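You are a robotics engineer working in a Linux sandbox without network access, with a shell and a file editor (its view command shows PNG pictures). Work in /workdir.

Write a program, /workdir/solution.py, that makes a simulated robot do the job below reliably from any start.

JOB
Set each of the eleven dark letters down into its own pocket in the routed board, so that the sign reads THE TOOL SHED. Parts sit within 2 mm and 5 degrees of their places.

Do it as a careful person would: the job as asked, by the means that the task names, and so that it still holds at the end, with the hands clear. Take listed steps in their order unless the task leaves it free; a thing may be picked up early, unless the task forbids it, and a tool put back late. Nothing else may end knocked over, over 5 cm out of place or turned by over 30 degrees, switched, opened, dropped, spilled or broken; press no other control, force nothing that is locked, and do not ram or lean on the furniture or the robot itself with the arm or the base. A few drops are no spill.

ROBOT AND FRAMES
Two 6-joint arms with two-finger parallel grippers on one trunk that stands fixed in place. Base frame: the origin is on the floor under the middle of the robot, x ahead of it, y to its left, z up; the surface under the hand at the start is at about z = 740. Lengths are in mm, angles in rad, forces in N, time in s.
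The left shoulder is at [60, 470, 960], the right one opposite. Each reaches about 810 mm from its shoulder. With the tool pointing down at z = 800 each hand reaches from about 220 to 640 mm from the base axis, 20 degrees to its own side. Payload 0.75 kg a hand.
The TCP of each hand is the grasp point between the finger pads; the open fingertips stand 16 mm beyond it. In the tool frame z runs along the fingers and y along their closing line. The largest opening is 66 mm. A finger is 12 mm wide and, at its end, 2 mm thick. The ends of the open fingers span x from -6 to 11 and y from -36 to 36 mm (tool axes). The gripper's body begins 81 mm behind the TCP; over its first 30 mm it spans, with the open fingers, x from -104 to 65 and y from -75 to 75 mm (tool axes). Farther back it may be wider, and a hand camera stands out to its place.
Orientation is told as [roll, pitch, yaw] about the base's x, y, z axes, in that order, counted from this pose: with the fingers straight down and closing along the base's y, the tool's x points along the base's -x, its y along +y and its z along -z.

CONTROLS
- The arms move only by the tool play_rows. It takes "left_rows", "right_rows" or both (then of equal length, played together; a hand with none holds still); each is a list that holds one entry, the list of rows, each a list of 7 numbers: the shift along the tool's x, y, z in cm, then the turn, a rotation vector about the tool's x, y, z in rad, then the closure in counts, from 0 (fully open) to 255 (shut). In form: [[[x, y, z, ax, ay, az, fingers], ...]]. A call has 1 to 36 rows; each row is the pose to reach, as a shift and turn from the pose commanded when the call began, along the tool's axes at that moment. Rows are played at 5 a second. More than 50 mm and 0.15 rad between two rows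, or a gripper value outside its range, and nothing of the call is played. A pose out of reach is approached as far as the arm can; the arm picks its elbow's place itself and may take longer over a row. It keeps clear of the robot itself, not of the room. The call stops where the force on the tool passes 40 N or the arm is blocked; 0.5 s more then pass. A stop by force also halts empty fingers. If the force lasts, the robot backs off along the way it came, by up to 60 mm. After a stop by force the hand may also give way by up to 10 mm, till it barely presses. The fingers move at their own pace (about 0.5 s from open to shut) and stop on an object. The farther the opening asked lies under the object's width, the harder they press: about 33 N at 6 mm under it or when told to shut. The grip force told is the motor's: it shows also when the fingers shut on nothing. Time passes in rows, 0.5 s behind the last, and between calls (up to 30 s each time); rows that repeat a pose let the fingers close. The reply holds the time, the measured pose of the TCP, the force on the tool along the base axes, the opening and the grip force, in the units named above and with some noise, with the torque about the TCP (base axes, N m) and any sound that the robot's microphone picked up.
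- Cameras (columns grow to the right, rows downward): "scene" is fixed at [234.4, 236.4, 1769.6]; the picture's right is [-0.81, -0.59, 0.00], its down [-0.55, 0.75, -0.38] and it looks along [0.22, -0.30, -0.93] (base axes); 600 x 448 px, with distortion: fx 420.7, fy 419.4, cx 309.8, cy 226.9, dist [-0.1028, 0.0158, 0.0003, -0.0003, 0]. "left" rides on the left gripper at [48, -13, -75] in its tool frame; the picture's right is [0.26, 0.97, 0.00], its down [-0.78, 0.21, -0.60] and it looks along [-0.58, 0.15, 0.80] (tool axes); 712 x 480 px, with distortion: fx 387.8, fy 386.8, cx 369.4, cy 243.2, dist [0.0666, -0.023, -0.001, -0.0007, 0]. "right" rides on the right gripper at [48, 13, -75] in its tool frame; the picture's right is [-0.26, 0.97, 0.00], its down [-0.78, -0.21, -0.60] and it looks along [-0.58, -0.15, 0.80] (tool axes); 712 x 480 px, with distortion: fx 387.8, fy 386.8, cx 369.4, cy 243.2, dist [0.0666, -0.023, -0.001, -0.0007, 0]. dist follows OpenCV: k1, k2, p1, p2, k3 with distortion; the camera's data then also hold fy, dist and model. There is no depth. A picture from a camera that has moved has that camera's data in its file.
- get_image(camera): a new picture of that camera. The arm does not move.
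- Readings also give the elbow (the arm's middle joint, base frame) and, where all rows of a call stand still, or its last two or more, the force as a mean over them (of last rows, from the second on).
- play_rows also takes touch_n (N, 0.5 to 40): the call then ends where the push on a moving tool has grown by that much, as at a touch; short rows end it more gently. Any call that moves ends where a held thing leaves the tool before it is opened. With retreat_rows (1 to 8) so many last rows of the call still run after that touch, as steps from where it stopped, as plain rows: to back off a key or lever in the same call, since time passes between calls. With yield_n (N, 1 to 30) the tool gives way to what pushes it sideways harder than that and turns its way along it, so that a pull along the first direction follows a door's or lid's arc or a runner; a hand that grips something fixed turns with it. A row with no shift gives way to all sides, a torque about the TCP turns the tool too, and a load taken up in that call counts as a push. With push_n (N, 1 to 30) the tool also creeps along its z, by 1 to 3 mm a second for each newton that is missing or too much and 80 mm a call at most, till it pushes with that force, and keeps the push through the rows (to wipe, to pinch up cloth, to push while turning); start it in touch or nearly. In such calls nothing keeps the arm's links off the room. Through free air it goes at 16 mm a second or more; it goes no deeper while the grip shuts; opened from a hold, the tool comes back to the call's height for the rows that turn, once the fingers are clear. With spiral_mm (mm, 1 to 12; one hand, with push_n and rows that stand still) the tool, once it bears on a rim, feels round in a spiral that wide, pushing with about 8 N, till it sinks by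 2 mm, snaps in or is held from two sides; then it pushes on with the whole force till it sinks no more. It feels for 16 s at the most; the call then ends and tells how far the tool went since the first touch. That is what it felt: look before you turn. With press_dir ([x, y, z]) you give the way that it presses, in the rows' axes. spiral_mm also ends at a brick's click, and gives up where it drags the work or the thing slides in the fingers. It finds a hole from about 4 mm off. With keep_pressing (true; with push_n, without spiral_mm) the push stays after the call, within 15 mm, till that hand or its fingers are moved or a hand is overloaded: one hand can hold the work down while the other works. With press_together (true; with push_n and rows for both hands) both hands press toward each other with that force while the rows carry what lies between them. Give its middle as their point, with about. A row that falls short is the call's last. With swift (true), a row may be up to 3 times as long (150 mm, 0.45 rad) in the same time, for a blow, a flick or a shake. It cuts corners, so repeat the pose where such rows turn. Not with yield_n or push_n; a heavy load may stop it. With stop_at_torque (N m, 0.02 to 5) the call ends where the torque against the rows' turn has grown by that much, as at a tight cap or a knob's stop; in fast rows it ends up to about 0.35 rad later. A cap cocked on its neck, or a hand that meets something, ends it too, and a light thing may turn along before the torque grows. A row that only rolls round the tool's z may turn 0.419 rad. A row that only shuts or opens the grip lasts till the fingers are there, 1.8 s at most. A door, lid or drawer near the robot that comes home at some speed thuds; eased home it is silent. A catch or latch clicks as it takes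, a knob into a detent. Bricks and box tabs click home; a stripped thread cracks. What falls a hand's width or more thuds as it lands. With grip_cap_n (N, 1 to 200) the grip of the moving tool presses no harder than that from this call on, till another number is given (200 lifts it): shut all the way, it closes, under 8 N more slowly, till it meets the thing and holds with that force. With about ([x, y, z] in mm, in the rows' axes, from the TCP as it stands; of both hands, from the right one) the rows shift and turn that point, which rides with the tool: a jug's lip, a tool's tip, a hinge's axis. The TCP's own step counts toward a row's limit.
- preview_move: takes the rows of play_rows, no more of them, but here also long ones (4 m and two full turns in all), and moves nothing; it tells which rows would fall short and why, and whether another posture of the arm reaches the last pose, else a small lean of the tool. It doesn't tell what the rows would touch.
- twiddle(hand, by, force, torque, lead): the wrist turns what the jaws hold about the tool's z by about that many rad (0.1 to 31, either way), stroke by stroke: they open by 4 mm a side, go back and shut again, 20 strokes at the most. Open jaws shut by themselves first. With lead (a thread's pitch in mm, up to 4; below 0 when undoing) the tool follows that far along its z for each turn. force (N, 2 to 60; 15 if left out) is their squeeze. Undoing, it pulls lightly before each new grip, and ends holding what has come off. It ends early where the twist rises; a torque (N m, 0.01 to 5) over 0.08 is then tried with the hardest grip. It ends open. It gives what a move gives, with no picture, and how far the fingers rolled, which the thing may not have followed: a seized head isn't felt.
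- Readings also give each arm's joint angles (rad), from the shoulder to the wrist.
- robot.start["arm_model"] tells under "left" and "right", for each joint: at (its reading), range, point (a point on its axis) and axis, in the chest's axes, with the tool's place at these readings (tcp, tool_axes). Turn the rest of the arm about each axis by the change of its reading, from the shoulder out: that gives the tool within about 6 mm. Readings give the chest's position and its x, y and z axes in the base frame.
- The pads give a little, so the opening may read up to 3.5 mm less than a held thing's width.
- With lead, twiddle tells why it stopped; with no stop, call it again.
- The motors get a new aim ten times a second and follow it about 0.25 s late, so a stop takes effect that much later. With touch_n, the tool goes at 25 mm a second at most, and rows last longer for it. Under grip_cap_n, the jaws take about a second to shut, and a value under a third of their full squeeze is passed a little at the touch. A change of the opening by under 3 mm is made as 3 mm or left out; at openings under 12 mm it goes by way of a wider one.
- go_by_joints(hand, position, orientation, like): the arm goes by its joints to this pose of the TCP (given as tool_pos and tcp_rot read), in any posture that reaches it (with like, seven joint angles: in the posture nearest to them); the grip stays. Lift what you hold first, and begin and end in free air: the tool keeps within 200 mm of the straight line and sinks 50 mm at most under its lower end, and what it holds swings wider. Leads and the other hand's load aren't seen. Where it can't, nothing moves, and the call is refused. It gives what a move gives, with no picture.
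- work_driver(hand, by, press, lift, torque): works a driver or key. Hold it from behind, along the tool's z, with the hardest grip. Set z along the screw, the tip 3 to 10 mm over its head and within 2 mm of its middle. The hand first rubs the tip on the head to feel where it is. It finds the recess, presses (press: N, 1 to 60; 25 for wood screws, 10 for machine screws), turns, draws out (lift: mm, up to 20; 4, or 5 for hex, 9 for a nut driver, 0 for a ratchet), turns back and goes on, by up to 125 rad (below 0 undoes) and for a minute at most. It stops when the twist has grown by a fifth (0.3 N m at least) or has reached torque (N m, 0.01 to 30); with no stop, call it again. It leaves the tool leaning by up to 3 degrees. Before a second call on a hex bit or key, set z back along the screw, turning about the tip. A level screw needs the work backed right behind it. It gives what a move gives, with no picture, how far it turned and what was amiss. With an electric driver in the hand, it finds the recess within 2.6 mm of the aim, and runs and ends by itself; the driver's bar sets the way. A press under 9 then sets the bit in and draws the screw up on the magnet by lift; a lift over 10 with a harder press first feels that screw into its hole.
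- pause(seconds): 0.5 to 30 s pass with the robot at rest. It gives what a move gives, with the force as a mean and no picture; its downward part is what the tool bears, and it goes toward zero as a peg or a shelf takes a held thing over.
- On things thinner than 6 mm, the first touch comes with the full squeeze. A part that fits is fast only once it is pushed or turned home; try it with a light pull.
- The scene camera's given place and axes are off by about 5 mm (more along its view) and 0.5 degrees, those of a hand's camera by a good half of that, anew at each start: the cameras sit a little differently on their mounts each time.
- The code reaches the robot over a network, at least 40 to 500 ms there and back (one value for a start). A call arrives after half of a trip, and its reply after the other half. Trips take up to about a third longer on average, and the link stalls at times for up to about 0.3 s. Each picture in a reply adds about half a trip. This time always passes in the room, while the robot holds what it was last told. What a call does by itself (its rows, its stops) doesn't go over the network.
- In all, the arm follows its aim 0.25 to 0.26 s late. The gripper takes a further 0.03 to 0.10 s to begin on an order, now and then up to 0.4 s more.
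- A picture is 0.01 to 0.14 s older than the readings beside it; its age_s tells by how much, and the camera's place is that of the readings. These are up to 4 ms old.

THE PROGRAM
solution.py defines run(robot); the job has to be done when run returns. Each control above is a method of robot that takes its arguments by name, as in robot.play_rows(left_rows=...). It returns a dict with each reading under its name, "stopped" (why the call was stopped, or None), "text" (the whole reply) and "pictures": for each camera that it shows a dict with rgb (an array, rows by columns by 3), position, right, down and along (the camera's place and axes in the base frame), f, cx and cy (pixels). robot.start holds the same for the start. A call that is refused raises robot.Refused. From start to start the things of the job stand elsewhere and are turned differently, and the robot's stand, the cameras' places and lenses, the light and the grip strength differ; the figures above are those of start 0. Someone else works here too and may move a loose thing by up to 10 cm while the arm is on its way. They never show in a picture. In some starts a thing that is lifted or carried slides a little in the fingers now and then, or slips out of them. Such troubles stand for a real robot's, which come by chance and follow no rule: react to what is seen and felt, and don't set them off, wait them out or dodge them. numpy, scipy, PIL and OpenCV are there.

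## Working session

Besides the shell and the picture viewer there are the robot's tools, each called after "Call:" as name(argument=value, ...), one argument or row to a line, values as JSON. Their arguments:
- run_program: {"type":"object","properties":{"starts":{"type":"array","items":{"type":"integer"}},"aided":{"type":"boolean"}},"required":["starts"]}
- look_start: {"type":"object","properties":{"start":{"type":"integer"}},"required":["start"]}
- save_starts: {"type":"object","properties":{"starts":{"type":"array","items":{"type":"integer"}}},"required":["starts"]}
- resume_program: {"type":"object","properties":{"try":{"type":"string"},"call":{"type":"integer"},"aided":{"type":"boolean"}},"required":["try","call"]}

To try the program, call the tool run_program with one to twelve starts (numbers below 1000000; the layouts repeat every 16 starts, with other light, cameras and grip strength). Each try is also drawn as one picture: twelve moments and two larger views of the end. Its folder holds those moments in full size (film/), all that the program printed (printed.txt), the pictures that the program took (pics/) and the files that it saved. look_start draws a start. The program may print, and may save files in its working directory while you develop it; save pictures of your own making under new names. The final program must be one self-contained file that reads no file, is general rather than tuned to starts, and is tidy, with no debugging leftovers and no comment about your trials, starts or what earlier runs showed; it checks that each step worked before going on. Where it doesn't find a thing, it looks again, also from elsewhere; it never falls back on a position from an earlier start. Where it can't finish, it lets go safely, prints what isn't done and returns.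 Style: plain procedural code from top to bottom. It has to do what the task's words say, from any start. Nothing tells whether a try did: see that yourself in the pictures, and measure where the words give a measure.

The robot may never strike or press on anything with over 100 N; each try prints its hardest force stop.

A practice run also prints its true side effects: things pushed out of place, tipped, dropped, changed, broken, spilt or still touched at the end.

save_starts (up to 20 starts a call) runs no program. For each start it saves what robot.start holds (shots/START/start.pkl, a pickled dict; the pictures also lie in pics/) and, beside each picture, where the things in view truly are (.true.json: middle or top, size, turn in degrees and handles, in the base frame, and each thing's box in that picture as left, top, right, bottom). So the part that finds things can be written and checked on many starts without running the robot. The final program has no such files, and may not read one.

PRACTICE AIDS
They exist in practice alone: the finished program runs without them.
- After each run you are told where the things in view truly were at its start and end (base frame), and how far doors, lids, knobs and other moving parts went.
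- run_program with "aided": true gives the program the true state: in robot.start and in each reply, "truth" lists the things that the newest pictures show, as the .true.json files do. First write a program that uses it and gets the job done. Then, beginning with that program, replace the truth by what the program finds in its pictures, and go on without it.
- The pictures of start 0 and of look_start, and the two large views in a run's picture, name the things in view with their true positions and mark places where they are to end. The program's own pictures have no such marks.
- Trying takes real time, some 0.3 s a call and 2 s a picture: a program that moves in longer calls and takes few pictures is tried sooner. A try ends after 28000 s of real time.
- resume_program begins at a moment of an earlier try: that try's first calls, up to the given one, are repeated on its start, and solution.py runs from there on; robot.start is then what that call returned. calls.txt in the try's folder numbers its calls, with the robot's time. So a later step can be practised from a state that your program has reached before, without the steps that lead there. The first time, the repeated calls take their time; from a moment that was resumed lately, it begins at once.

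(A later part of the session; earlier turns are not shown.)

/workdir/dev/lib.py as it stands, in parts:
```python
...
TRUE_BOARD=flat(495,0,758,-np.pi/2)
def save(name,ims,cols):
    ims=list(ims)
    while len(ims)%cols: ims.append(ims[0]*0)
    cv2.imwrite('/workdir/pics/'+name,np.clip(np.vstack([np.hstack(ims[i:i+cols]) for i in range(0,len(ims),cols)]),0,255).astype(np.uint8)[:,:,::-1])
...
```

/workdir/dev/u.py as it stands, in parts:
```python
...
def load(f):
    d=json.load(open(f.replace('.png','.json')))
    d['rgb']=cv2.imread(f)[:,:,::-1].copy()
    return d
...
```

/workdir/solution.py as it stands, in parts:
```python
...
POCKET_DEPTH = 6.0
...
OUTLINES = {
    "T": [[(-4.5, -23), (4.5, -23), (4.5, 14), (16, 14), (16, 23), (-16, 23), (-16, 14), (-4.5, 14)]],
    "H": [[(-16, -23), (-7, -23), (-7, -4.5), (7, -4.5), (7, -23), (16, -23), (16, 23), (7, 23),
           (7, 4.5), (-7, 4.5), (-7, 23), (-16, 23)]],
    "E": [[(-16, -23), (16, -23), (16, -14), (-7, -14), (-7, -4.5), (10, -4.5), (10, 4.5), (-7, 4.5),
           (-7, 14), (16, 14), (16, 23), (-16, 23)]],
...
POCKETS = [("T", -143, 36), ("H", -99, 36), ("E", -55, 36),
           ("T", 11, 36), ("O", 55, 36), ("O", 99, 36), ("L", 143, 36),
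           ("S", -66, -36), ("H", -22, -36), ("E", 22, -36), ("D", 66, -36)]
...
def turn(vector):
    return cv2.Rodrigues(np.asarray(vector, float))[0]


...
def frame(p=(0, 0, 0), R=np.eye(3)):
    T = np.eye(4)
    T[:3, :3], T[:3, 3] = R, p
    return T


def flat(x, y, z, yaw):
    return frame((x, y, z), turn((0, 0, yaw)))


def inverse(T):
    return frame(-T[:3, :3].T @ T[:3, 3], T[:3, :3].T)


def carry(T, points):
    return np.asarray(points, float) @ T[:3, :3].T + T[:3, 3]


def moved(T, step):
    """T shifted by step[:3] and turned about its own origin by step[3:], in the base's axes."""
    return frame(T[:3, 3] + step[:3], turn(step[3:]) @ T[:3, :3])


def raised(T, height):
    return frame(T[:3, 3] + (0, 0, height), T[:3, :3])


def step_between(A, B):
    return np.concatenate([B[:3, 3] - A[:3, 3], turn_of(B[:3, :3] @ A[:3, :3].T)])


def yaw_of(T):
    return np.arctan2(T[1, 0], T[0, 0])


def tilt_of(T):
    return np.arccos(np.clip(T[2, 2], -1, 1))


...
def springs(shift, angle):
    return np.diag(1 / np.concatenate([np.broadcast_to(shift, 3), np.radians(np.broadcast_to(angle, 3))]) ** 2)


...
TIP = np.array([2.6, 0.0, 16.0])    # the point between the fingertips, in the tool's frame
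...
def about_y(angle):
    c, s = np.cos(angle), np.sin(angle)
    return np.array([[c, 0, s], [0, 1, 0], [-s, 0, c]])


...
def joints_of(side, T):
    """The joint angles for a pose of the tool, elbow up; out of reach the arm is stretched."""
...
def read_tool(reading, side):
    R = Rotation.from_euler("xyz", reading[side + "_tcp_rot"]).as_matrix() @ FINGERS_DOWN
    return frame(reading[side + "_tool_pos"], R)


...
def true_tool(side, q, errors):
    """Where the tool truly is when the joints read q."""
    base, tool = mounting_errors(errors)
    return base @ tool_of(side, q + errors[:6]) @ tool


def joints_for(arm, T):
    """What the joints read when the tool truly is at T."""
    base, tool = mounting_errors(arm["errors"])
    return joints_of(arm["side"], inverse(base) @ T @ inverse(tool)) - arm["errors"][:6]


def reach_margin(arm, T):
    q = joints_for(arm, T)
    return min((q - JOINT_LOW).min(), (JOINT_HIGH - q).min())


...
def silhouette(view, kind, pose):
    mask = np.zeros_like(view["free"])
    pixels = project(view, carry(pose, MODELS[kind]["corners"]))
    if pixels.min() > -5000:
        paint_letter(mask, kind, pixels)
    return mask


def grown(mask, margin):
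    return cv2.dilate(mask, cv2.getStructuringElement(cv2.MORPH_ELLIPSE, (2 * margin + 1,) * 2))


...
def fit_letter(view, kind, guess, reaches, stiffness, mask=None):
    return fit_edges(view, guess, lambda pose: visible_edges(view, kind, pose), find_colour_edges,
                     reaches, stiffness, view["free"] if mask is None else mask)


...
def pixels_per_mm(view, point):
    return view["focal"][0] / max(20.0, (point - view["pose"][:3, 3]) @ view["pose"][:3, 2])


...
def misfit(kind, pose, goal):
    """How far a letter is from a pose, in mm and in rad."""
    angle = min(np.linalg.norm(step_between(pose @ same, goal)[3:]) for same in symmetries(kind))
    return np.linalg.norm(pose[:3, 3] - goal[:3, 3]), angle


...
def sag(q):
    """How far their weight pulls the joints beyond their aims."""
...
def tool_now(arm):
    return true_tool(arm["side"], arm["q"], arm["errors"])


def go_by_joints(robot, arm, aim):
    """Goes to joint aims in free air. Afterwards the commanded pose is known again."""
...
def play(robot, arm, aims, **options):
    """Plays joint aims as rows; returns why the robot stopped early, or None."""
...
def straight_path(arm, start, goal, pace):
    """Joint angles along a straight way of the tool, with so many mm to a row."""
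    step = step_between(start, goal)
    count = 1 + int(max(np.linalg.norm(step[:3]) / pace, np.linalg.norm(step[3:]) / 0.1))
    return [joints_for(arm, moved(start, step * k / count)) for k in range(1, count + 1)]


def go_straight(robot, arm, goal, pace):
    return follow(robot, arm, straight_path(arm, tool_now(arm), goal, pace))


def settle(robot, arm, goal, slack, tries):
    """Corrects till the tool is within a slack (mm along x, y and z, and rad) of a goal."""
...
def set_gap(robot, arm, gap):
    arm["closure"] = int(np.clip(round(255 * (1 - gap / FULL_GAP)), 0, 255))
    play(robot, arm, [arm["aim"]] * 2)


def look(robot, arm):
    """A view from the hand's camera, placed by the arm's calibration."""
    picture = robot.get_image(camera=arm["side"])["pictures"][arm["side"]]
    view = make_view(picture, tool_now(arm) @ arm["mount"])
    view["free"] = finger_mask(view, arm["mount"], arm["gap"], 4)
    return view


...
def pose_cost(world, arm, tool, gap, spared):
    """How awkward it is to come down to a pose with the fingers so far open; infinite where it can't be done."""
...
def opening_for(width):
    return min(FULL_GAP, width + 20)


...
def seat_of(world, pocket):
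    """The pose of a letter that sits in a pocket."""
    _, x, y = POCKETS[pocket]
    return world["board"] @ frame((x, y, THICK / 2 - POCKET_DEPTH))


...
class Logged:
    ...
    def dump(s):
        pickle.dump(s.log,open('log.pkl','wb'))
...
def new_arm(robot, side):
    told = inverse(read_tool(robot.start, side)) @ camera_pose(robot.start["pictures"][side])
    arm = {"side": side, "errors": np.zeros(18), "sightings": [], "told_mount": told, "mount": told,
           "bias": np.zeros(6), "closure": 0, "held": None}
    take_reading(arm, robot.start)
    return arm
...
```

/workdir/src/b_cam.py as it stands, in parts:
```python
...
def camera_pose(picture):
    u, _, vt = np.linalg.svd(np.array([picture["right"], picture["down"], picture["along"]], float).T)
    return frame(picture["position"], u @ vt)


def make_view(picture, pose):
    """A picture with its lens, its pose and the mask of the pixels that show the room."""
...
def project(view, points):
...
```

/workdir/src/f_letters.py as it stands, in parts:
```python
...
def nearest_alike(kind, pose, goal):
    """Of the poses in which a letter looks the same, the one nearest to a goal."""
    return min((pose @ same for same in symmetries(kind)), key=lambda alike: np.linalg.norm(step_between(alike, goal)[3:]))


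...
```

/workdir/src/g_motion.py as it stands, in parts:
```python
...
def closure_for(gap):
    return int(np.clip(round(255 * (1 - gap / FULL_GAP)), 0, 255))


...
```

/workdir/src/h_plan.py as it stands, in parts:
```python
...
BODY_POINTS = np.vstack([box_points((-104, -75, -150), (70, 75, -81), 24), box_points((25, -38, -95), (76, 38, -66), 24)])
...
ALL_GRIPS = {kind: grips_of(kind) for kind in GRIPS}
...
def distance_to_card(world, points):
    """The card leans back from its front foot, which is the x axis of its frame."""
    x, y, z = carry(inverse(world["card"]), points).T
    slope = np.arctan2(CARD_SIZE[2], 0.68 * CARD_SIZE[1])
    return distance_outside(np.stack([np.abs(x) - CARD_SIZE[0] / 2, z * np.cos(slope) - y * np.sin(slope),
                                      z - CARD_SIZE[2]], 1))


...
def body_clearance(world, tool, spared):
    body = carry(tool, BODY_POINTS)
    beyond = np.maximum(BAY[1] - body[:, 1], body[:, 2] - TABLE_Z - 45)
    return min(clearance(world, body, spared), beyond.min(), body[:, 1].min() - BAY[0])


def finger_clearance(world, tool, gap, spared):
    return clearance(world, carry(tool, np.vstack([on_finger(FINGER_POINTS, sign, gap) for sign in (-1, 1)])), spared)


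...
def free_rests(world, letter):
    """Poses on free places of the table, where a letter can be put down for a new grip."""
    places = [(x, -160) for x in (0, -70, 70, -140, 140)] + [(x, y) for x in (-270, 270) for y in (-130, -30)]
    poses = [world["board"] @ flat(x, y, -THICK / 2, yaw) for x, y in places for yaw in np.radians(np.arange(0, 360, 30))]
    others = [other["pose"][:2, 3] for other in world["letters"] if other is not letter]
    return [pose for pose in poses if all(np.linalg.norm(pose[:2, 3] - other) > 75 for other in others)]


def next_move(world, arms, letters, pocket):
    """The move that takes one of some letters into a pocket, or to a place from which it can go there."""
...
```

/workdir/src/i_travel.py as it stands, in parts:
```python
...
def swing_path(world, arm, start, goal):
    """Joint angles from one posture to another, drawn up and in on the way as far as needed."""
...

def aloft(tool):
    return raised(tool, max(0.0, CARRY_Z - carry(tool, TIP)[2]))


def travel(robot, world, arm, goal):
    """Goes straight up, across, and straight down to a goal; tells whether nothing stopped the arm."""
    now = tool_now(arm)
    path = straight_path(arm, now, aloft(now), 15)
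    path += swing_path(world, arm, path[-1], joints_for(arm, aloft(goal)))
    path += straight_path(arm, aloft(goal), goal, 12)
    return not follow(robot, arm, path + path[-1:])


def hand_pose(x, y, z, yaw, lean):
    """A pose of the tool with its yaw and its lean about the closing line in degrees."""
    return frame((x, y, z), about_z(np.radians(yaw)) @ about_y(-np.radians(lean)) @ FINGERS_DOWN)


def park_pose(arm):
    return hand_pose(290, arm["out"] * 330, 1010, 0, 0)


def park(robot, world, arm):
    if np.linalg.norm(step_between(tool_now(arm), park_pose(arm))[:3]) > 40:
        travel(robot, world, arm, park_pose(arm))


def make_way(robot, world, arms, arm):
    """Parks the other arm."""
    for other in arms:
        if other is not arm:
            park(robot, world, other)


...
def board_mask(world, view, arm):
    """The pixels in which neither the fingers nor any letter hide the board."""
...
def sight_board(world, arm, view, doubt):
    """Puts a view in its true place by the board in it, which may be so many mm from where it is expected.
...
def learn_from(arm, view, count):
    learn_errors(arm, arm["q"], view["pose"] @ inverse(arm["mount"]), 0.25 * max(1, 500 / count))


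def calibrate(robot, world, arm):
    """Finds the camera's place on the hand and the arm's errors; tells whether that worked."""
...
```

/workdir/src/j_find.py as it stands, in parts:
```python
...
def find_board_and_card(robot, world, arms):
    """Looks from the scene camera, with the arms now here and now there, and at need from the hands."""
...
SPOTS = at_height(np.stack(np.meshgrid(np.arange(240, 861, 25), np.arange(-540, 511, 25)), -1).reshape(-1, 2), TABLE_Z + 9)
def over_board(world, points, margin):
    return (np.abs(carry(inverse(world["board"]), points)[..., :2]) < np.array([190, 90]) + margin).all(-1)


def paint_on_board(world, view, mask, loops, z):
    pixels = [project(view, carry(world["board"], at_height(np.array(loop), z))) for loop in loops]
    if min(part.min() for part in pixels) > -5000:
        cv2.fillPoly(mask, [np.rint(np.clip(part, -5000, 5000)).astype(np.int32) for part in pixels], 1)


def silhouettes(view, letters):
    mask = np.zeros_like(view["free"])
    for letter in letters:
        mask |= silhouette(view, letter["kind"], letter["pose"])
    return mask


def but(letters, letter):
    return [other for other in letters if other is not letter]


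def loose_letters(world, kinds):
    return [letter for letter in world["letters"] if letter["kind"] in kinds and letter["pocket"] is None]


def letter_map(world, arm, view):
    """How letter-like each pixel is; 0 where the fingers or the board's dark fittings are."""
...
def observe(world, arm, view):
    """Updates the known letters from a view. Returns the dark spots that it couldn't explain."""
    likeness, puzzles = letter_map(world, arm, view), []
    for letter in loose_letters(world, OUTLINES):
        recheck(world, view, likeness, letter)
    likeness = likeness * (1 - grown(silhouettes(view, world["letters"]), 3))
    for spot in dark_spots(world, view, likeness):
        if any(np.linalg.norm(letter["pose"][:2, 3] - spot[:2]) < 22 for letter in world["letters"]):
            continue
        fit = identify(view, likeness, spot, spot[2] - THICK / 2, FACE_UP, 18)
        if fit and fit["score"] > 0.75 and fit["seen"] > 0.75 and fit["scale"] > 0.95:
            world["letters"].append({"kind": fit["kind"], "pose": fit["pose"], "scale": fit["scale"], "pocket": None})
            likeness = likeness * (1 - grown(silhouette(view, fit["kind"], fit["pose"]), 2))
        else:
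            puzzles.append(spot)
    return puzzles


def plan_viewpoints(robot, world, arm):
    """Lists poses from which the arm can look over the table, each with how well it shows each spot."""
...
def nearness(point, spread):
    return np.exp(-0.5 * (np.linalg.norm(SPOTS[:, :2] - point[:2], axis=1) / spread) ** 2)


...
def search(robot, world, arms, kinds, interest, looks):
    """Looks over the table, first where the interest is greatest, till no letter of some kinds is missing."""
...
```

```bash
cd /workdir; grep -h "hold\|gap" runs/012_start*/printed.txt | awk '{print $1,$2,$3,$4,$5}' | head -64 | column -c 200
cat > src/k_handle.py <<'E'
# ---------------------------------------------------------------- holding a letter

STEADY, FRESH, SLIDING = springs(0.3, 0.3), springs(1.5, 1), springs((5, 0.5, 5), (1, 8, 1))


def holding(world, arm):
    """Whether the fingers still have their letter; if not, it counts as lost where the hand is."""
    if arm["held"] and arm["gap"] < 4:
        world["letters"], world["last_seen"] = but(world["letters"], arm["held"]), tool_now(arm)[:3, 3]
        arm["held"] = None
    return arm["held"] is not None


def pinched(tool, pose, grip):
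    """A letter's pose in the tool's frame, once the pads have centred and squared it."""
    hold = inverse(tool) @ pose
    asked = hold @ grip["tool"]
    middle = carry(asked, TIP)
    return frame(middle * (1, 0, 1), turn(np.cross(asked[:3, 1], (0, 1, 0)))) @ frame(-middle) @ hold


def fit_hold(world, arm, view, stiffness):
    """Finds how the held letter sits in the fingers, where it may have slid; tells whether it was seen."""
    letter, from_tool = arm["held"], dict(view, pose=arm["mount"])
    kind, hold = letter["kind"], letter["hold"]
    clutter = silhouettes(view, but(world["letters"], letter))
    for pocket, x, y in POCKETS:
        paint_on_board(world, view, clutter, [np.array(loop) + (x, y) for loop in OUTLINES[pocket]], 0)

    def fit(guess, reaches, stiffness, handicap):
        outside = grown(1 - silhouette(from_tool, kind, guess), 1)
        pose, share, count = fit_letter(from_tool, kind, guess, reaches, stiffness,
                                        view["free"] & (1 - (grown(clutter, 4) & outside)))
        return share - handicap, pose

    fits = [fit(hold, (4, 3, 2, 2) if stiffness is STEADY else (7, 5, 3, 2, 2), stiffness, 0),
            fit(hold, (12, 9, 7, 5, 3, 2, 2), SLIDING, 0.06)]
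    if max(score for score, _ in fits) < 0.55:
        for x, z, swing in itertools.product((-5, 0, 5), (-4, 1, 6), (-0.4, -0.2, 0, 0.2, 0.4)):
            guess = frame(TIP + (x, 0, z), about_y(swing)) @ frame(-TIP) @ hold
            fits.append(fit(guess, (12, 9, 6, 4, 3, 2, 2), SLIDING, 0.1))
    score, hold = max(fits, key=lambda fit: fit[0])
    if score > 0.3:
        letter["hold"] = hold
    letter["pose"] = tool_now(arm) @ letter["hold"]
    return score > 0.3


def pick_up(robot, world, move):
    """Looks at a letter from close by, grips it and lifts it; tells whether the hand now has it."""
    arm, letter, grip = move["arm"], move["letter"], move["grip"]
    kind, expected = letter["kind"], letter["pose"]
    world["last_seen"] = expected[:3, 3]
    arm["closure"] = closure_for(opening_for(world, letter, expected, grip))
    if not travel(robot, world, arm, raised(expected @ grip["tool"], 28)):
        return False
    view = look(robot, arm)
    observe(world, arm, view)
    if not any(other is letter for other in loose_letters(world, kind)):
        return False
    mask = view["free"] & (1 - silhouettes(view, but(world["letters"], letter)))
    pose, share, _ = fit_letter(view, kind, nearest_alike(kind, letter["pose"], expected), (7, 5, 3, 2, 2),
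                                springs((5, 5, 0.8), (0.3, 0.3, 5)), mask)
    if share < 0.35:
        world["letters"] = but(world["letters"], letter)
        return False
    letter["pose"], tool = pose, pose @ grip["tool"]
    if min(body_clearance(world, tool, letter) - 4, finger_clearance(world, tool, arm["gap"], letter) + 1) < 0:
        return False
    if not go_straight(robot, arm, tool, 8):
        settle(robot, arm, tool, np.array([1.5, 1.5, 1.2, 0.03, 0.03, 0.03]), 5)
    if np.linalg.norm(step_between(tool_now(arm), tool)[:3]) < 4:
        opening = arm["gap"]
        set_gap(robot, arm, 0)
        if abs(arm["gap"] + 1 - grip["width"]) < 3:
            letter["hold"], arm["held"] = pinched(tool_now(arm), pose, grip), letter
            go_straight(robot, arm, raised(aloft(tool), 0), 10)
            return holding(world, arm)
        set_gap(robot, arm, opening)
    go_straight(robot, arm, raised(tool_now(arm), 30), 8)
    return False


def let_go(robot, world, arm, spare):
    """Eases the arm's push, opens by so many mm and draws the fingers up."""
    letter = arm["held"]
    letter["pose"], letter["scale"] = tool_now(arm) @ letter["hold"], 1.0
    play(robot, arm, [arm["q"] - sag(arm["q"]) + arm["bias"]])
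    set_gap(robot, arm, arm["gap"] + 1 + spare)
    arm["held"], world["last_seen"] = None, letter["pose"][:3, 3]
    go_straight(robot, arm, raised(tool_now(arm), 30), 6)


def rest_for(world, arm, wish):
    """A free place on the table that the held letter can be taken to, as like a wished one as may be."""
    letter = arm["held"]

    def cost(rest):
        return (pose_cost(world, arm, rest @ inverse(letter["hold"]), arm["gap"] + 10, letter)
                + np.linalg.norm(step_between(rest, wish) / (50, 50, 50, 0.2, 0.2, 0.2)))
    return min(free_rests(world, letter), key=cost)


def set_down(robot, world, arm, wish):
    """Puts the held letter on a free place of the table."""
    letter = arm["held"]
    for _ in range(3):
        rest = rest_for(world, arm, wish)
        travel(robot, world, arm, raised(rest, 30) @ inverse(letter["hold"]))
        if not holding(world, arm):
            return
        view = look(robot, arm)
        fit_hold(world, arm, view, FRESH)
        observe(world, arm, view)
        if all(np.linalg.norm(other["pose"][:2, 3] - rest[:2, 3]) > 65 for other in but(world["letters"], letter)):
            break
    tool = rest @ inverse(letter["hold"])
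    if not go_straight(robot, arm, raised(tool, 2), 7):
        settle(robot, arm, raised(tool, 2), np.array([5, 5, 1.5, 0.05, 0.05, 0.2]), 2)
        bias = arm["bias"]
        go_straight(robot, arm, raised(tool_now(arm), -4), 2)
        arm["bias"] = bias
    if holding(world, arm):
        let_go(robot, world, arm, 14)
        letter["pose"] = flat(*letter["pose"][:2, 3], rest[2, 3], yaw_of(letter["pose"]))


# ---------------------------------------------------------------- setting a letter into its pocket

def look_over_board(robot, world, arm):
    """A view that is placed by the board in it, and how far the arm is off its calibration there."""
    view = look(robot, arm)
    of_board = dict(view, free=board_mask(world, view, arm))
    count = sight_board(world, arm, of_board, 0) or sight_board(world, arm, of_board, 16)
    if not count:
        return view, None
    learn_from(arm, of_board, count)
    view["pose"] = of_board["pose"]
    return view, view["pose"] @ inverse(tool_now(arm) @ arm["mount"])


def feel_for_pocket(robot, world, arm, seat, drift):
    """Lowers the held letter onto its pocket and slides it about lightly till it sinks; tells whether it did."""
    hold = arm["held"]["hold"]

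    def miss():
        return step_between(drift @ tool_now(arm) @ hold, seat)

    def tool_at(height):
        return inverse(drift) @ raised(seat, height) @ inverse(hold)

    for _ in range(5):
        if go_straight(robot, arm, tool_at(POCKET_DEPTH + 2.5), 4) or not holding(world, arm):
            return False
        if (np.abs(miss()[:3] + (0, 0, POCKET_DEPTH + 2.5)) < (0.6, 0.6, 1.5)).all():
            break
    bias = arm["bias"]
    stopped = go_straight(robot, arm, tool_at(POCKET_DEPTH - 3), 2)
    arm["bias"] = bias
    at_rim = tool_at(POCKET_DEPTH)
    lead, shift, pushes = arm["aim"] - joints_for(arm, at_rim), np.zeros(6), 0
    for stroke in range(14):
        if stopped or not holding(world, arm):
            return False
        step, way = miss(), np.array([np.cos(2.4 * stroke), np.sin(2.4 * stroke), 0, 0, 0, 0])
        if -step[2] < 1.0 or (pushes >= 2 and -step[2] < 2.6):
            return True
        sinking = -step[2] < 3.4 and pushes < 4
        pushes += sinking
        if not sinking:
            shift += step * (0.8, 0.8, 0, 0, 0, 0.5) + 0.05 * stroke * np.roll(way[:2], 1).tolist().__class__([0]) [0]
        shift = np.clip(shift, -np.array([6, 6, 0, 0, 0, 0.08]), (6, 6, 0, 0, 0, 0.08))
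        press = np.array([0, 0, -min(8, 4 * pushes) * sinking, 0, 0, 0])
        stopped = play(robot, arm, [lead + joints_for(arm, moved(at_rim, shift + press + wiggle * way)) for wiggle in (1.5, -1.5, 0)])
    return False


def sits_well(world, arm, view, letter):
    """Whether a view shows a letter down in its pocket; None if it shows too little of it."""
    kind, seat = letter["kind"], seat_of(world, letter["pocket"])
    own, scale = silhouette(view, kind, seat), pixels_per_mm(view, seat[:3, 3])
    mask = view["free"] & (1 - grown(silhouettes(view, but(world["letters"], letter)) & (1 - own), 1))
    reaches = [max(2, round(scale * mm)) for mm in (2.5, 1.8, 1.2, 0.8, 0.5, 0.5)]
    pose, share, count = fit_letter(view, kind, seat, reaches, springs(1.5, 1.5), mask, lowest=0)
    if count < 45 or scale < 1.5:
        return None
    shift, angle = misfit(kind, pose, seat)
    dark = letter_map(world, arm, view)[(silhouette(view, kind, raised(seat, 3)) & own & mask) > 0].mean()
    return bool(share > 0.35 and dark > 0.1 and shift < 1.8 and angle < np.radians(4))


def set_into_pocket(robot, world, arm, pocket, seat):
    """Sets the held letter into a pocket and checks it there; else puts it back on the table."""
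    letter = arm["held"]
    seen = fit_hold(world, arm, look(robot, arm), FRESH)
    for _ in range(3):
        tool = seat @ inverse(letter["hold"])
        if not seen or reach_margin(arm, tool) < 0 or body_clearance(world, tool, letter) < 4:
            break
        travel(robot, world, arm, raised(tool, POCKET_DEPTH + 18))
        if not holding(world, arm):
            return False
        view, drift = look_over_board(robot, world, arm)
        seen = fit_hold(world, arm, view, STEADY)
        if seen and drift is not None and feel_for_pocket(robot, world, arm, seat, drift):
            let_go(robot, world, arm, 7)
            letter.update(pose=seat, pocket=pocket)
            if sits_well(world, arm, look_over_board(robot, world, arm)[0], letter) is False:
                world["letters"] = but(world["letters"], letter)
                return False
            return True
        if not holding(world, arm):
            return False
    set_down(robot, world, arm, letter["pose"])
    return False


E
python3 - <<'E'
def sub(f,a,b):
    s=open(f).read(); assert a in s,(f,a); open(f,'w').write(s.replace(a,b,1))
sub('/workdir/src/k_handle.py','''            shift += step * (0.8, 0.8, 0, 0, 0, 0.5) + 0.05 * stroke * np.roll(way[:2], 1).tolist().__class__([0]) [0]
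        shift = np.clip(shift, -np.array([6, 6, 0, 0, 0, 0.08]), (6, 6, 0, 0, 0, 0.08))
''','''            shift = np.clip(shift + step * (0.8, 0.8, 0, 0, 0, 0.5) + 0.06 * stroke * way, -most, most)
''')
sub('/workdir/src/k_handle.py','''    at_rim = tool_at(POCKET_DEPTH)
''','''    at_rim, most = tool_at(POCKET_DEPTH), np.array([6, 6, 0, 0, 0, 0.08])
''')
sub('/workdir/src/k_handle.py','raised(aloft(tool), 0)','aloft(tool)')
sub('/workdir/src/j_find.py','''    for letter in loose_letters(world, OUTLINES):
        recheck''','''    for letter in but(loose_letters(world, OUTLINES), arm["held"]):
        recheck''')
sub('/workdir/src/i_travel.py','''    now = tool_now(arm)
    path = straight_path(arm, now, aloft(now), 15)
    path += swing_path(world, arm, path[-1], joints_for(arm, aloft(goal)))
    path += straight_path(arm, aloft(goal), goal, 12)
''','''    now = tool_now(arm)
    if np.linalg.norm(step_between(now, goal) * (1, 1, 0, 50, 50, 50)) < 12 and goal[2, 3] > now[2, 3]:
        path = straight_path(arm, now, raised(now, goal[2, 3] - now[2, 3]), 8) + [joints_for(arm, goal)]
    else:
        path = straight_path(arm, now, aloft(now), 15)
        path += swing_path(world, arm, path[-1], joints_for(arm, aloft(goal)))
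        path += straight_path(arm, aloft(goal), goal, 12)
''')
E
cat > src/z_main.py <<'E'
# ---------------------------------------------------------------- the job

def open_pockets(world):
    filled = [letter["pocket"] for letter in world["letters"]]
    return [pocket for pocket in range(len(POCKETS)) if pocket not in filled]


def fill_pocket(robot, world, arms, pocket):
    kind = POCKETS[pocket][0]
    for _ in range(7):
        search(robot, world, arms, kind, 0.03 + nearness(world["last_seen"], 90), 16)
        if pocket not in open_pockets(world):
            return
        move = next_move(world, arms, loose_letters(world, kind), pocket)
        if move is None:
            return
        arm = move["arm"]
        make_way(robot, world, arms, arm)
        if pick_up(robot, world, move):
            if move["pocket"] is None:
                set_down(robot, world, arm, move["goal"])
                continue
            if set_into_pocket(robot, world, arm, pocket, move["goal"]):
                return
        world["failures"].append((arm["side"], move["grip"]["name"]))


def inspect_sign(robot, world, arms):
    """Looks at all letters in the board again; one that doesn't sit well counts as lost."""
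    unchecked = [letter for letter in world["letters"] if letter["pocket"] is not None]
    for side, x, y, yaw in ((1, -90, -40, 0), (0, 90, -40, 0), (0, 10, -40, 0), (0, 130, -20, 30), (1, -130, -20, -30)):
        if not unchecked:
            return
        arm = arms[side]
        make_way(robot, world, arms, arm)
        arm["closure"] = 0
        travel(robot, world, arm, hand_pose(*carry(world["board"], (x, y + 60, 85)), yaw, -24))
        view, drift = look_over_board(robot, world, arm)
        for letter in list(unchecked) if drift is not None else []:
            verdict = sits_well(world, arm, view, letter)
            if verdict:
                unchecked = but(unchecked, letter)
            elif verdict is False:
                letter["doubted"] = True
    for letter in unchecked:
        if letter.get("doubted"):
            world["letters"], world["last_seen"] = but(world["letters"], letter), letter["pose"][:3, 3]


def make_sign(robot, world, arms):
    for arm in arms:
        go_by_joints(robot, arm, joints_for(arm, park_pose(arm)))
    if not find_board_and_card(robot, world, arms):
        print("The board and the card behind it were not found.")
        return
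    for arm in arms:
        make_way(robot, world, arms, arm)
        if not calibrate(robot, world, arm):
            print(f"The {arm['side']} hand's camera could not be placed by the board.")
            return
        plan_viewpoints(robot, world, arm)
    world["last_seen"] = world["board"][:3, 3]
    search(robot, world, arms, OUTLINES, 1.0 * ~over_board(world, SPOTS, 0), 24)
    for _ in range(3):
        for pocket in open_pockets(world):
            fill_pocket(robot, world, arms, pocket)
        inspect_sign(robot, world, arms)
        if not open_pockets(world):
            return


def run(robot):
    arms = [new_arm(robot.start, side) for side in ("right", "left")]
    world = {"letters": [], "failures": []}
    try:
        make_sign(robot, world, arms)
    except robot.Refused as refusal:
        print("The robot refused a move:", refusal)
    for arm in arms if "card" in world else []:
        if holding(world, arm):
            set_down(robot, world, arm, tool_now(arm) @ arm["held"]["hold"])
        park(robot, world, arm)
    for pocket in open_pockets(world):
        print(f"Not done: the {POCKETS[pocket][0]} in pocket {pocket + 1} of {len(POCKETS)}.")
E
cat > dev/trace.py <<'E'


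# ======== development tracing
import pickle, time, traceback, copy
np.set_printoptions(precision=2,suppress=True,linewidth=200)
G=globals(); R=[None]; SNAP=[]
class Logged:
    def __init__(s,robot):
        s.r=robot; s.start=robot.start; s.Refused=robot.Refused; s.log=[('start',{},robot.start)]; s.truth=robot.start.get('truth',[]); s.last=robot.start
    def __getattr__(s,name):
        def call(**kw):
            try: r=getattr(s.r,name)(**kw)
            except s.Refused as e:
                s.log.append((name,kw,{'refused':str(e)})); print('REFUSED',name,e); raise
            s.log.append((name,kw,r))
            if 'truth' in r: s.truth=r['truth']
            if 't' in r: s.last=r
            if r.get('stopped'): P('STOPPED',name,r['stopped'])
            for l in r.get('text','').split('\n'):
                if 'sound' in l.lower() or 'thud' in l: P('SOUND',l[:150])
            return r
        return call
def P(*a): print('[%d %.0fs]'%(len(R[0].log)-1,R[0].last['t']),*a,flush=True)
def sp(T): return '(%.1f %.1f %.1f y%.0f t%.1f)'%(*T[:3,3],np.degrees(yaw_of(T)),np.degrees(tilt_of(T)))
def sd(A,B):
    d=step_between(A,B); return '%s %s'%(d[:3],np.degrees(d[3:]))
def tr(world,pose):
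    T=[t for t in R[0].truth if 'letter' in t['name']]
    if not T: return ''
    p=(flat(495,0,758,-np.pi/2)@inverse(world['board'])@pose)[:3,3]
    t=min(T,key=lambda t:np.linalg.norm(np.array(t['centre'])-p))
    return 'TRUE %s d%s y%s t%s'%(t['name'][0],np.round(np.array(t['centre'])-p,1),t['yaw'],t['tilt'])
def snap(tag,world,arm):
    SNAP.append((tag,len(R[0].log)-1,copy.deepcopy(({k:v for k,v in world.items()},{k:v for k,v in arm.items() if k not in('viewpoints','sightings')}))))
def wrap(name):
    def deco(fn):
        inner=G[name]; G[name]=lambda *a,**k: fn(inner,*a,**k)
    return deco
@wrap('find_board_and_card')
def _(f,robot,world,arms):
    r=f(robot,world,arms); P('board',r and (sp(world['board']),sp(world['card']))); return r
@wrap('calibrate')
def _(f,robot,world,arm):
    r=f(robot,world,arm); P('calibrated',arm['side'],r,len(arm['sightings']),arm['errors'][:6],arm['errors'][6:9]); return r
@wrap('plan_viewpoints')
def _(f,robot,world,arm):
    t=time.process_time(); f(robot,world,arm); P('viewpoints',len(arm['viewpoints']),'%.1fs'%(time.process_time()-t))
@wrap('observe')
def _(f,world,arm,view):
    snap('observe',world,arm); old={id(l):(l,l['kind'],l['pose']) for l in world['letters']}; t=time.process_time(); r=f(world,arm,view); o=[]
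    for l in world['letters']:
        if id(l) not in old: o.append('+%s%s s%.1f %s'%(l['kind'],sp(l['pose']),l['scale'],tr(world,l['pose'])))
        else:
            _,k,p=old.pop(id(l))
            if k!=l['kind']: o.append('KIND %s>%s'%(k,l['kind']))
            elif np.linalg.norm(p[:3,3]-l['pose'][:3,3])>3: o.append('shift %s %s'%(k,l['pose'][:3,3]-p[:3,3]))
    o+=['GONE %s%s'%(k,sp(p)) for _,k,p in old.values()]
    P('  observe',arm['side'],sp(tool_now(arm)),'%.1fs'%(time.process_time()-t),'; '.join(o),'puzzles',[p[:2].astype(int).tolist() for p in r]); return r
@wrap('next_move')
def _(f,world,arms,letters,pocket):
    t=time.process_time(); m=f(world,arms,letters,pocket)
    P('== pocket',pocket,POCKETS[pocket][0],len(letters),m and (m['arm']['side'],sp(m['letter']['pose']),m['grip']['name'][1:],m['grip']['width'],'lean %.0f'%np.degrees(np.arccos(-m['grip']['tool'][2,2])),'cost %.1f'%m['cost'],'direct' if m['pocket'] is not None else 'STAGE '+sp(m['goal'])),'%.1fs'%(time.process_time()-t)); return m
@wrap('pinched')
def _(f,tool,pose,grip):
    P('  pinch off',sd(pose@grip['tool'],tool)); return f(tool,pose,grip)
@wrap('pick_up')
def _(f,robot,world,move):
    r=f(robot,world,move); P('  picked' if r else '  PICK FAILED','gap',move['arm']['gap'],'grip',robot.last.get(move['arm']['side']+'_grasp_force')); return r
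FITS=[]
@wrap('fit_letter')
def _(f,*a,**k):
    r=f(*a,**k); FITS.append(r); return r
@wrap('fit_hold')
def _(f,world,arm,view,stiff):
    snap('hold',world,arm); FITS.clear(); h=arm['held']['hold']; r=f(world,arm,view,stiff)
    P('  hold' if r else '  HOLD UNSEEN',['%.2f/%d'%x[1:] for x in FITS[:2]],'MULTI %.2f'%max(x[1] for x in FITS[2:]) if len(FITS)>2 else '',sd(h,arm['held']['hold']),tr(world,view['pose']@inverse(arm['mount'])@arm['held']['hold'])); return r
@wrap('look_over_board')
def _(f,robot,world,arm):
    before=tool_now(arm); v,d=f(robot,world,arm)
    if d is None: P('  BOARD UNSEEN')
    elif np.linalg.norm(step_between(before,d@tool_now(arm))[:3])>1.5: P('  drift',sd(before,d@tool_now(arm)))
    return v,d
@wrap('feel_for_pocket')
def _(f,robot,world,arm,seat,drift):
    n=len(robot.log); hold=arm['held']['hold']; r=f(robot,world,arm,seat,drift); s=arm['side']; o=[]
    for _,_,rep in robot.log[n:]:
        d=step_between(seat,drift@true_tool(s,joints_of(s,read_tool(rep,s)),arm['errors'])@hold); o.append('%.1f,%.1f,%.1f'%tuple(d[:3]))
    P('  sank' if r else '  NO SINK',len(o),' '.join(o),'rot',np.degrees(d[3:])); return r
@wrap('sits_well')
def _(f,world,arm,view,letter):
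    snap('sits%d'%letter['pocket'],world,arm); FITS.clear(); r=f(world,arm,view,letter); p,s,n=FITS[0]; seat=seat_of(world,letter['pocket'])
    if r is not None or n>30: P('  sits' if r else '  SITS? %s'%r,letter['kind'],'%.2f/%d'%(s,n),sd(seat,p),tr(world,seat))
    return r
@wrap('set_down')
def _(f,robot,world,arm,wish):
    l=arm['held']; f(robot,world,arm,wish); P('  set down',l['kind'],sp(l['pose']))
@wrap('holding')
def _(f,world,arm):
    l=arm['held']; r=f(world,arm)
    if l and not r: P('  DROPPED',l['kind'],sp(tool_now(arm)))
    return r
_run=run
def run(robot):
    R[0]=Logged(robot)
    try: _run(R[0])
    finally:
        P('end cpu %.0f'%time.process_time()); pickle.dump(R[0].log,open('log.pkl','wb')); pickle.dump(SNAP,open('snap.pkl','wb'))
E
cat > dev/build.sh <<'E'
#!/bin/bash
# build.sh [extra files]: concatenates the sources into solution.py
cd /workdir
cat src/[a-z]_*.py "$@" > solution.py
python3 -m py_compile solution.py && wc -l solution.py
E
sed -i 's/\[a-y\]/[a-z]/' dev/lib.py; dev/build.sh dev/trace.py; python3 -m pyflakes solution.py 2>/dev/null | head; df -h /workdir | tail -1
```

```text
1679 solution.py
/dev/vda        252G  2.8G   79G   4% /bash: column: command not found
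```

```bash
cd /workdir; wc -l src/*; grep -h "hold" runs/012_start*/printed.txt | awk '{printf "%s/%s ", $2,$3}'; cd dev; cat > q5.py <<'E'
from lib import *
import json
CARD={0:(683,82,-87),1:(700,-69,-95),2:(687,21,-90),3:(702,27,-95),4:(672,0,-91),5:(701,-36,-84),6:(685,-13,-82),7:(672,6,-93),8:(702,-59,-93),9:(714,117,-87),10:(690,-30,-90),11:(680,-90,-89),12:(699,30,-95),13:(709,38,-91),14:(642,0,-88),15:(665,-9,-83)}
def world_of(s):
    st=pickle.load(open(f'/workdir/shots/{s}/start.pkl','rb')); T={}
    for c in ('scene','left','right'):
        for t in json.load(open(f'/workdir/shots/{s}/pics/000_{c}.true.json'))['things']:
            if 'letter' in t['name']: T[tuple(t['centre'])]=t
    w=dict(board=TRUE_BOARD,card=flat(*CARD[s][:2],740,np.radians(CARD[s][2])),failures=[],letters=[dict(kind=t['name'][0].upper(),pose=flat(*t['centre'],np.radians(t['yaw'])),pocket=None,scale=1) for t in T.values()])
    return w,[new_arm(st,h) for h in ('right','left')]
if __name__=='__main__':
  for s in range(16):
    w,arms=world_of(s); o=[]; t=time.time()
    for p in range(11):
        for k in range(4):
            m=next_move(w,arms,loose_letters(w,POCKETS[p][0]),p)
            if m is None: o.append(POCKETS[p][0]+':NONE' if loose_letters(w,POCKETS[p][0]) else '-'); break
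            m['letter']['pose']=m['goal']; m['letter']['pocket']=m['pocket']
            o.append('%s%s%s%.1f'%(POCKETS[p][0],m['arm']['side'][0],'' if m['pocket'] is not None else '*',m['cost']))
            if m['pocket'] is not None: break
    print(s,' '.join(o),'%.0fs'%(time.time()-t),flush=True)
E
python3 q5.py
```

```text
  122 src/a_geom.py
  120 src/b_cam.py
   68 src/c_board.py
   91 src/d_arm.py
   58 src/e_fingers.py
  187 src/f_letters.py
  121 src/g_motion.py
  184 src/h_plan.py
  124 src/i_travel.py
  197 src/j_find.py
  216 src/k_handle.py
   84 src/z_main.py
 1572 total
0.90/108 0.85/74 0.85/74 0.68/142 0.71/108 0.59/104 0.65/167 0.72/99 0.56/99 0.88/102 0.86/84 0.96/62 0.59/155 0.63/114 0.65/110 0.74/159 0.64/109 0.64/101 0.79/151 0.73/115 0.66/123 0.78/171 0.69/129 0.50/88 0.80/105 0.79/75 0.75/87 0.74/143 0.71/104 0.66/96 0.63/165 0.69/129 0.58/115 0.83/101 0.74/52 0.63/35 0.83/117 0.75/95 0.68/97 0.64/169 0.62/111 0.67/100 0.72/152 0.69/112 0.70/109 0.69/167 0.57/98 0.57/96 0 Tl1.5 Hl1.7 El2.7 Tr6.0 Or4.1 Ol*1.7 Or1.8 Ll*1.9 Lr2.3 Sr3.9 Hr2.9 Er1.9 Dr6.1 2s
1 Tl1.6 Hl1.7 El3.0 Tr4.3 Or2.9 Ol*2.0 Or1.8 Ll*1.9 Lr2.3 Sr4.2 Hr2.9 Er1.9 Dr2.8 2s
2 Tl1.6 Hl1.7 El2.6 Tr4.1 Or2.4 Ol*2.0 Or1.8 Ll*1.8 Lr2.3 Sr3.9 Hr2.9 Er1.9 Dr4.9 2s
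3 Tl1.6 Hl1.7 El2.7 Tr4.1 Or2.5 Ol*1.7 Or1.8 Ll*1.9 Lr2.3 Sr3.9 Hr2.9 Er1.8 Dr4.6 2s
4 Tl2.1 Hl1.9 El2.7 Tr4.0 Ol*1.9 Or2.3 O:NONE Ll*1.8 Lr2.3 Sr4.0 Hr2.9 Er1.9 Dr4.1 2s
5 Tl2.5 Hl1.7 El2.7 Tr4.2 Ol*2.3 Or2.4 O:NONE Ll*1.8 Lr2.3 Sr3.9 Hr2.9 Er1.8 Dr2.7 2s
6 Tl5.2 Hl1.7 El2.6 Tr4.4 Or3.3 Ol*1.8 Or1.8 Ll*1.8 Lr2.3 Sr4.3 Hr3.0 Er1.9 Dr2.4 2s
7 Tl1.8 Hl1.7 El2.6 Tr4.3 Ol*1.8 Or2.3 Or9.3 Ll*1.9 Lr2.3 Sr4.0 Hr3.1 Er1.8 Dr3.3 2s
8 Tl1.6 Hl1.8 El2.8 Tr4.2 Or3.1 Ol*1.8 Or1.8 Ll*1.9 Lr2.3 Sr4.1 Hr2.9 Er1.9 Dr3.2 2s
9 Tl1.6 Hl1.8 El2.7 Tr4.6 Or2.9 Ol*2.1 Or1.8 Ll*1.9 Lr2.3 Sr3.9 Hr2.9 Er1.9 Dr5.4 2s
10 Tl2.0 Hl1.7 El2.7 Tr4.2 Or3.0 Ol*1.9 Or1.8 Ll*1.8 Lr2.3 Sr4.1 Hr2.7 Er1.9 Dr3.1 2s
11 Tl1.6 Hl1.7 El2.7 Tr4.6 Or3.2 Ol*1.8 Or1.8 Ll*2.0 Lr2.3 Sr4.2 Hr2.8 Er1.9 Dr2.5 2s
12 Tl1.7 Hl1.8 El2.7 Tr4.5 Or4.8 Ol*2.0 Or1.8 Ll*1.8 Lr2.3 Sr3.9 Hr2.8 Er1.8 Dr2.3 2s
13 Tl1.8 Hl1.7 El2.8 Tr4.7 Or3.0 Ol*1.8 Or1.8 Ll*1.8 Lr2.3 Sr4.0 Hr2.8 Er1.9 Dr6.2 2s
14 Tl2.0 Hl1.7 El2.9 Tr4.5 Or2.7 Ol*2.0 Or1.8 Ll*1.9 Lr2.3 Sr3.9 Hr3.0 Er1.8 Dr5.4 2s
15 Tl1.9 Hl1.8 El2.7 Tr4.2 Or2.3 Ol*2.0 Or1.8 Ll*1.8 Lr2.3 Sr4.0 Hr2.7 Er1.8 Dr2.4 2s
```

```bash
cd /workdir/dev; cat > q6.py <<'E'
from q5 import *
for s in (4,5,7):
    w,arms=world_of(s); arm=arms[0]; l=max(w['letters'],key=lambda l:l['pose'][0,3]); print(s,l['kind'],l['pose'][:3,3],np.degrees(yaw_of(l['pose'])))
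    for g in ALL_GRIPS['O']:
        t=l['pose']@g['tool']; m=reach_margin(arm,t); 
        if m>-0.09 and joints_for(arm,t)[2]>0.2:
            b=carry(t,BODY_POINTS); dc=distance_to_card(w,b)
            print('  ',g['name'],'%.0f'%np.degrees(np.arccos(-g['tool'][2,2])),joints_for(arm,t),'m %.2f %.2f'%(m,reach_margin(arm,raised(t,45))),'body %.0f card %.0f'%(body_clearance(w,t,l),dc.min()),BODY_POINTS[dc.argmin()],'low %.0f'%(b[:,2].min()-740),'fing %.1f'%finger_clearance(w,t,g['width']+7,l))
E
python3 q6.py; ls ../runs/012_start1/film
```

```text
4 O [ 762. -288.  749.] -86.0
   ('O', (0, 0), np.float64(1.5707963267948966)) 40 [ 0.3   1.24  0.61 -0.25  0.62  0.38] m -0.04 0.05 body -12 card -0 [-104.   75.  -81.] low 27 fing 7.8
   ('O', (0, 0), np.float64(1.5707963267948966)) 44 [ 0.3   1.19  0.75 -0.36  0.47  0.49] m 0.01 0.10 body -11 card 1 [-104.   75.  -81.] low 19 fing 7.6
5 O [ 760. -297.  749.] -101.0
   ('O', (0, 0), np.float64(1.5707963267948966)) 44 [ 0.35  1.25  0.62 -0.61  0.67  0.91] m -0.05 0.04 body 1 card 13 [-104.   75.  -81.] low 19 fing -2.9
7 O [ 750. -306.  749.] -92.0
   ('O', (0, 0), np.float64(1.5707963267948966)) 36 [ 0.29  1.21  0.64 -0.29  0.71  0.49] m -0.01 0.07 body 10 card 22 [-104.   75.  -81.] low 34 fing 8.1
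   ('O', (0, 0), np.float64(1.5707963267948966)) 40 [ 0.3   1.16  0.78 -0.4   0.57  0.6 ] m 0.04 0.13 body 9 card 22 [-104.   75.  -81.] low 27 fing 7.8
   ('O', (0, 0), np.float64(1.5707963267948966)) 44 [ 0.3   1.12  0.89 -0.55  0.45  0.75] m 0.08 0.17 body 1 card 22 [-104.   75.  -81.] low 19 fing 7.6
   ('O', (0, 0), np.float64(4.71238898038469)) 32 [ 0.29  1.26  0.51 -0.23  0.84 -2.72] m -0.06 0.02 body 10 card 22 [ 70. -75. -81.] low 37 fing 8.4
00_0s.png
01_22s.png
02_42s.png
03_59s.png
04_76s.png
05_94s.png
06_120s.png
07_143s.png
08_173s.png
09_203s.png
10_240s.png
11_278s.png
```

View /workdir/runs/012_start1/film.png

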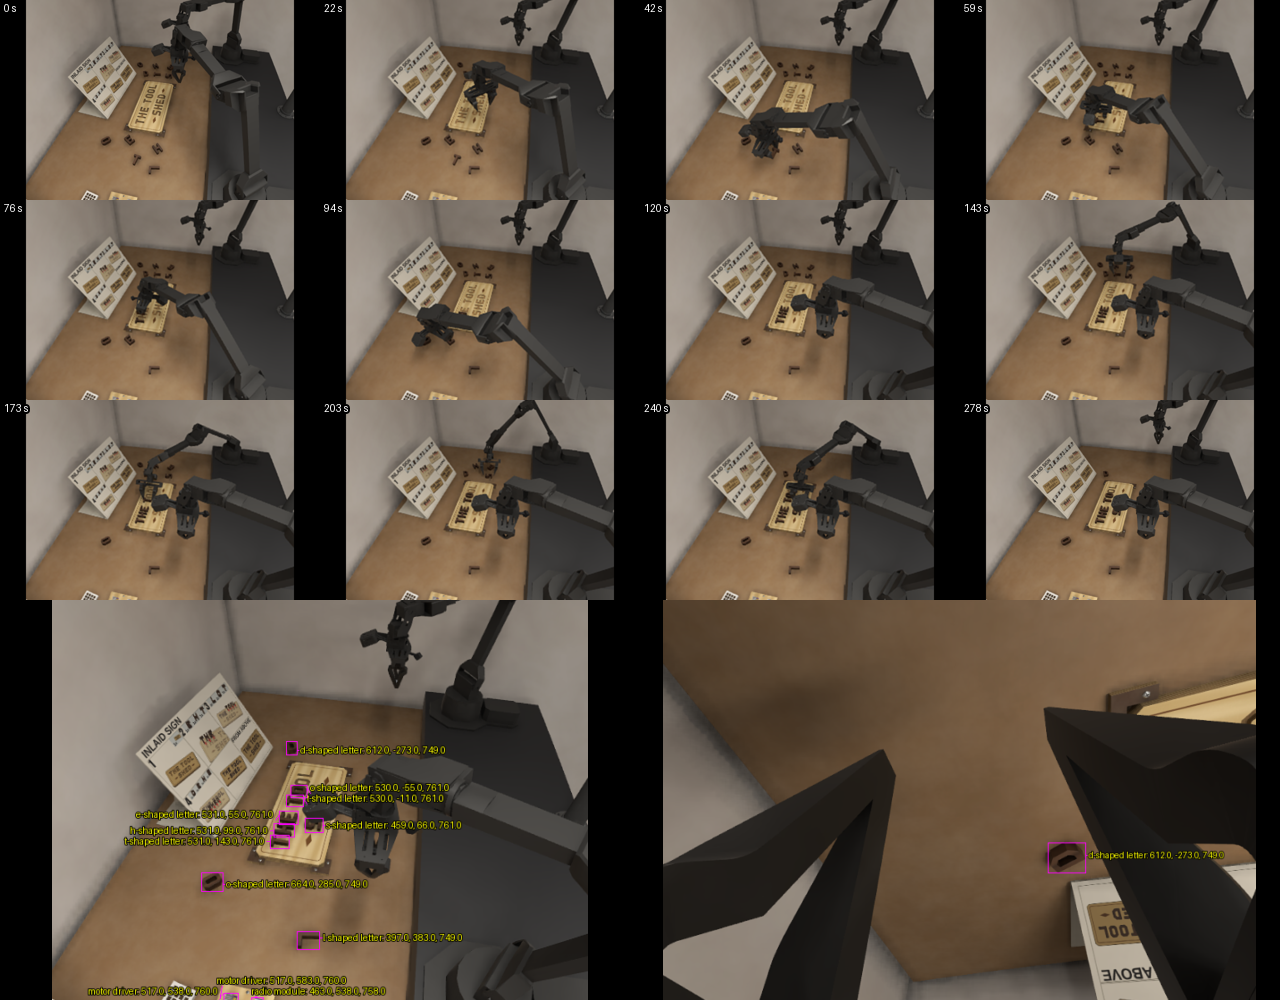

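```bash
cd /workdir/dev; python3 - <<'E'
from lib import *
st=pickle.load(open('/workdir/shots/4/start.pkl','rb'))
m=st['arm_model']['right']
print({k:v for k,v in m.items() if k!='joints'})
for j in m.get('joints',[]): print(j)
print(st['right_joint angles'], joints_of('right',read_tool(st,'right')))
# body box drawn in scene pictures
ims=[]
for run,side in (('013_start0','left'),('013_start0','right'),('013_start10','left'),('013_start10','right'),('013_start7','left'),('013_start7','right')):
    L=pickle.load(open(f'/workdir/runs/{run}/log.pkl','rb')); r=L[0][2]; p=r['pictures']['scene']; v=make_view(p,camera_pose(p))
    T=read_tool(r,side); c=project(v,carry(T,(0,0,-80))); z=4; im=cv2.warpAffine(np.clip(v['rgb']*1.8,0,255),np.array([[z,0,300-z*c[0]],[0,z,300-z*c[1]]]),(600,600),flags=cv2.INTER_CUBIC)
    for zz,col in ((-81,(255,0,0)),(-111,(0,255,0))):
        P=(project(v,carry(T,[(-104,-75,zz),(65,-75,zz),(65,75,zz),(-104,75,zz)]))-c)*z+300; cv2.polylines(im,[P.astype(np.int32)],True,col,1)
    ims.append(im)
save('q7.png',ims,3)
E
```

```text
{'at': [0.67248, -0.01902, 0.0, 1.52751, 0.0007, 1.6448, 0.67143], 'range': [[-3.05433, 3.05433], [-1.81514, 1.22173], [0.0, 0.0], [0.03491, 3.10669], [-3.05433, 3.05433], [-1.8326, 2.19911], [-3.05433, 3.05433]], 'point': [[60.0, -470.0, -48.1], [60.0, -470.0, 0.0], [60.0, -470.0, 0.0], [102.1, -436.5, 301.1], [258.3, -312.1, 313.5], [336.3, -250.0, 319.8], [335.3, -250.7, 215.0]], 'axis': [[0.0, 0.0, 1.0], [-0.6229, 0.7823, 0.0], [0.0, 0.0, 0.0], [-0.6229, 0.7823, 0.0], [0.7808, 0.6217, 0.0622], [-0.6229, 0.7823, 0.0007], [-0.0096, -0.0068, -0.9999]], 'slides': [False, False, False, False, False, False, False], 'tcp': [334.5, -251.3, 120.0], 'tool_axes': [[-1.0, -0.0003, 0.0088], [-0.0004, 1.0, -0.0068], [-0.0088, -0.0068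, -0.9999]]}
[0.672, -0.019, 0.0, 1.527, 0.0, 1.644, 0.672] [ 0.67 -0.02  1.53  0.    1.64  0.67]
```

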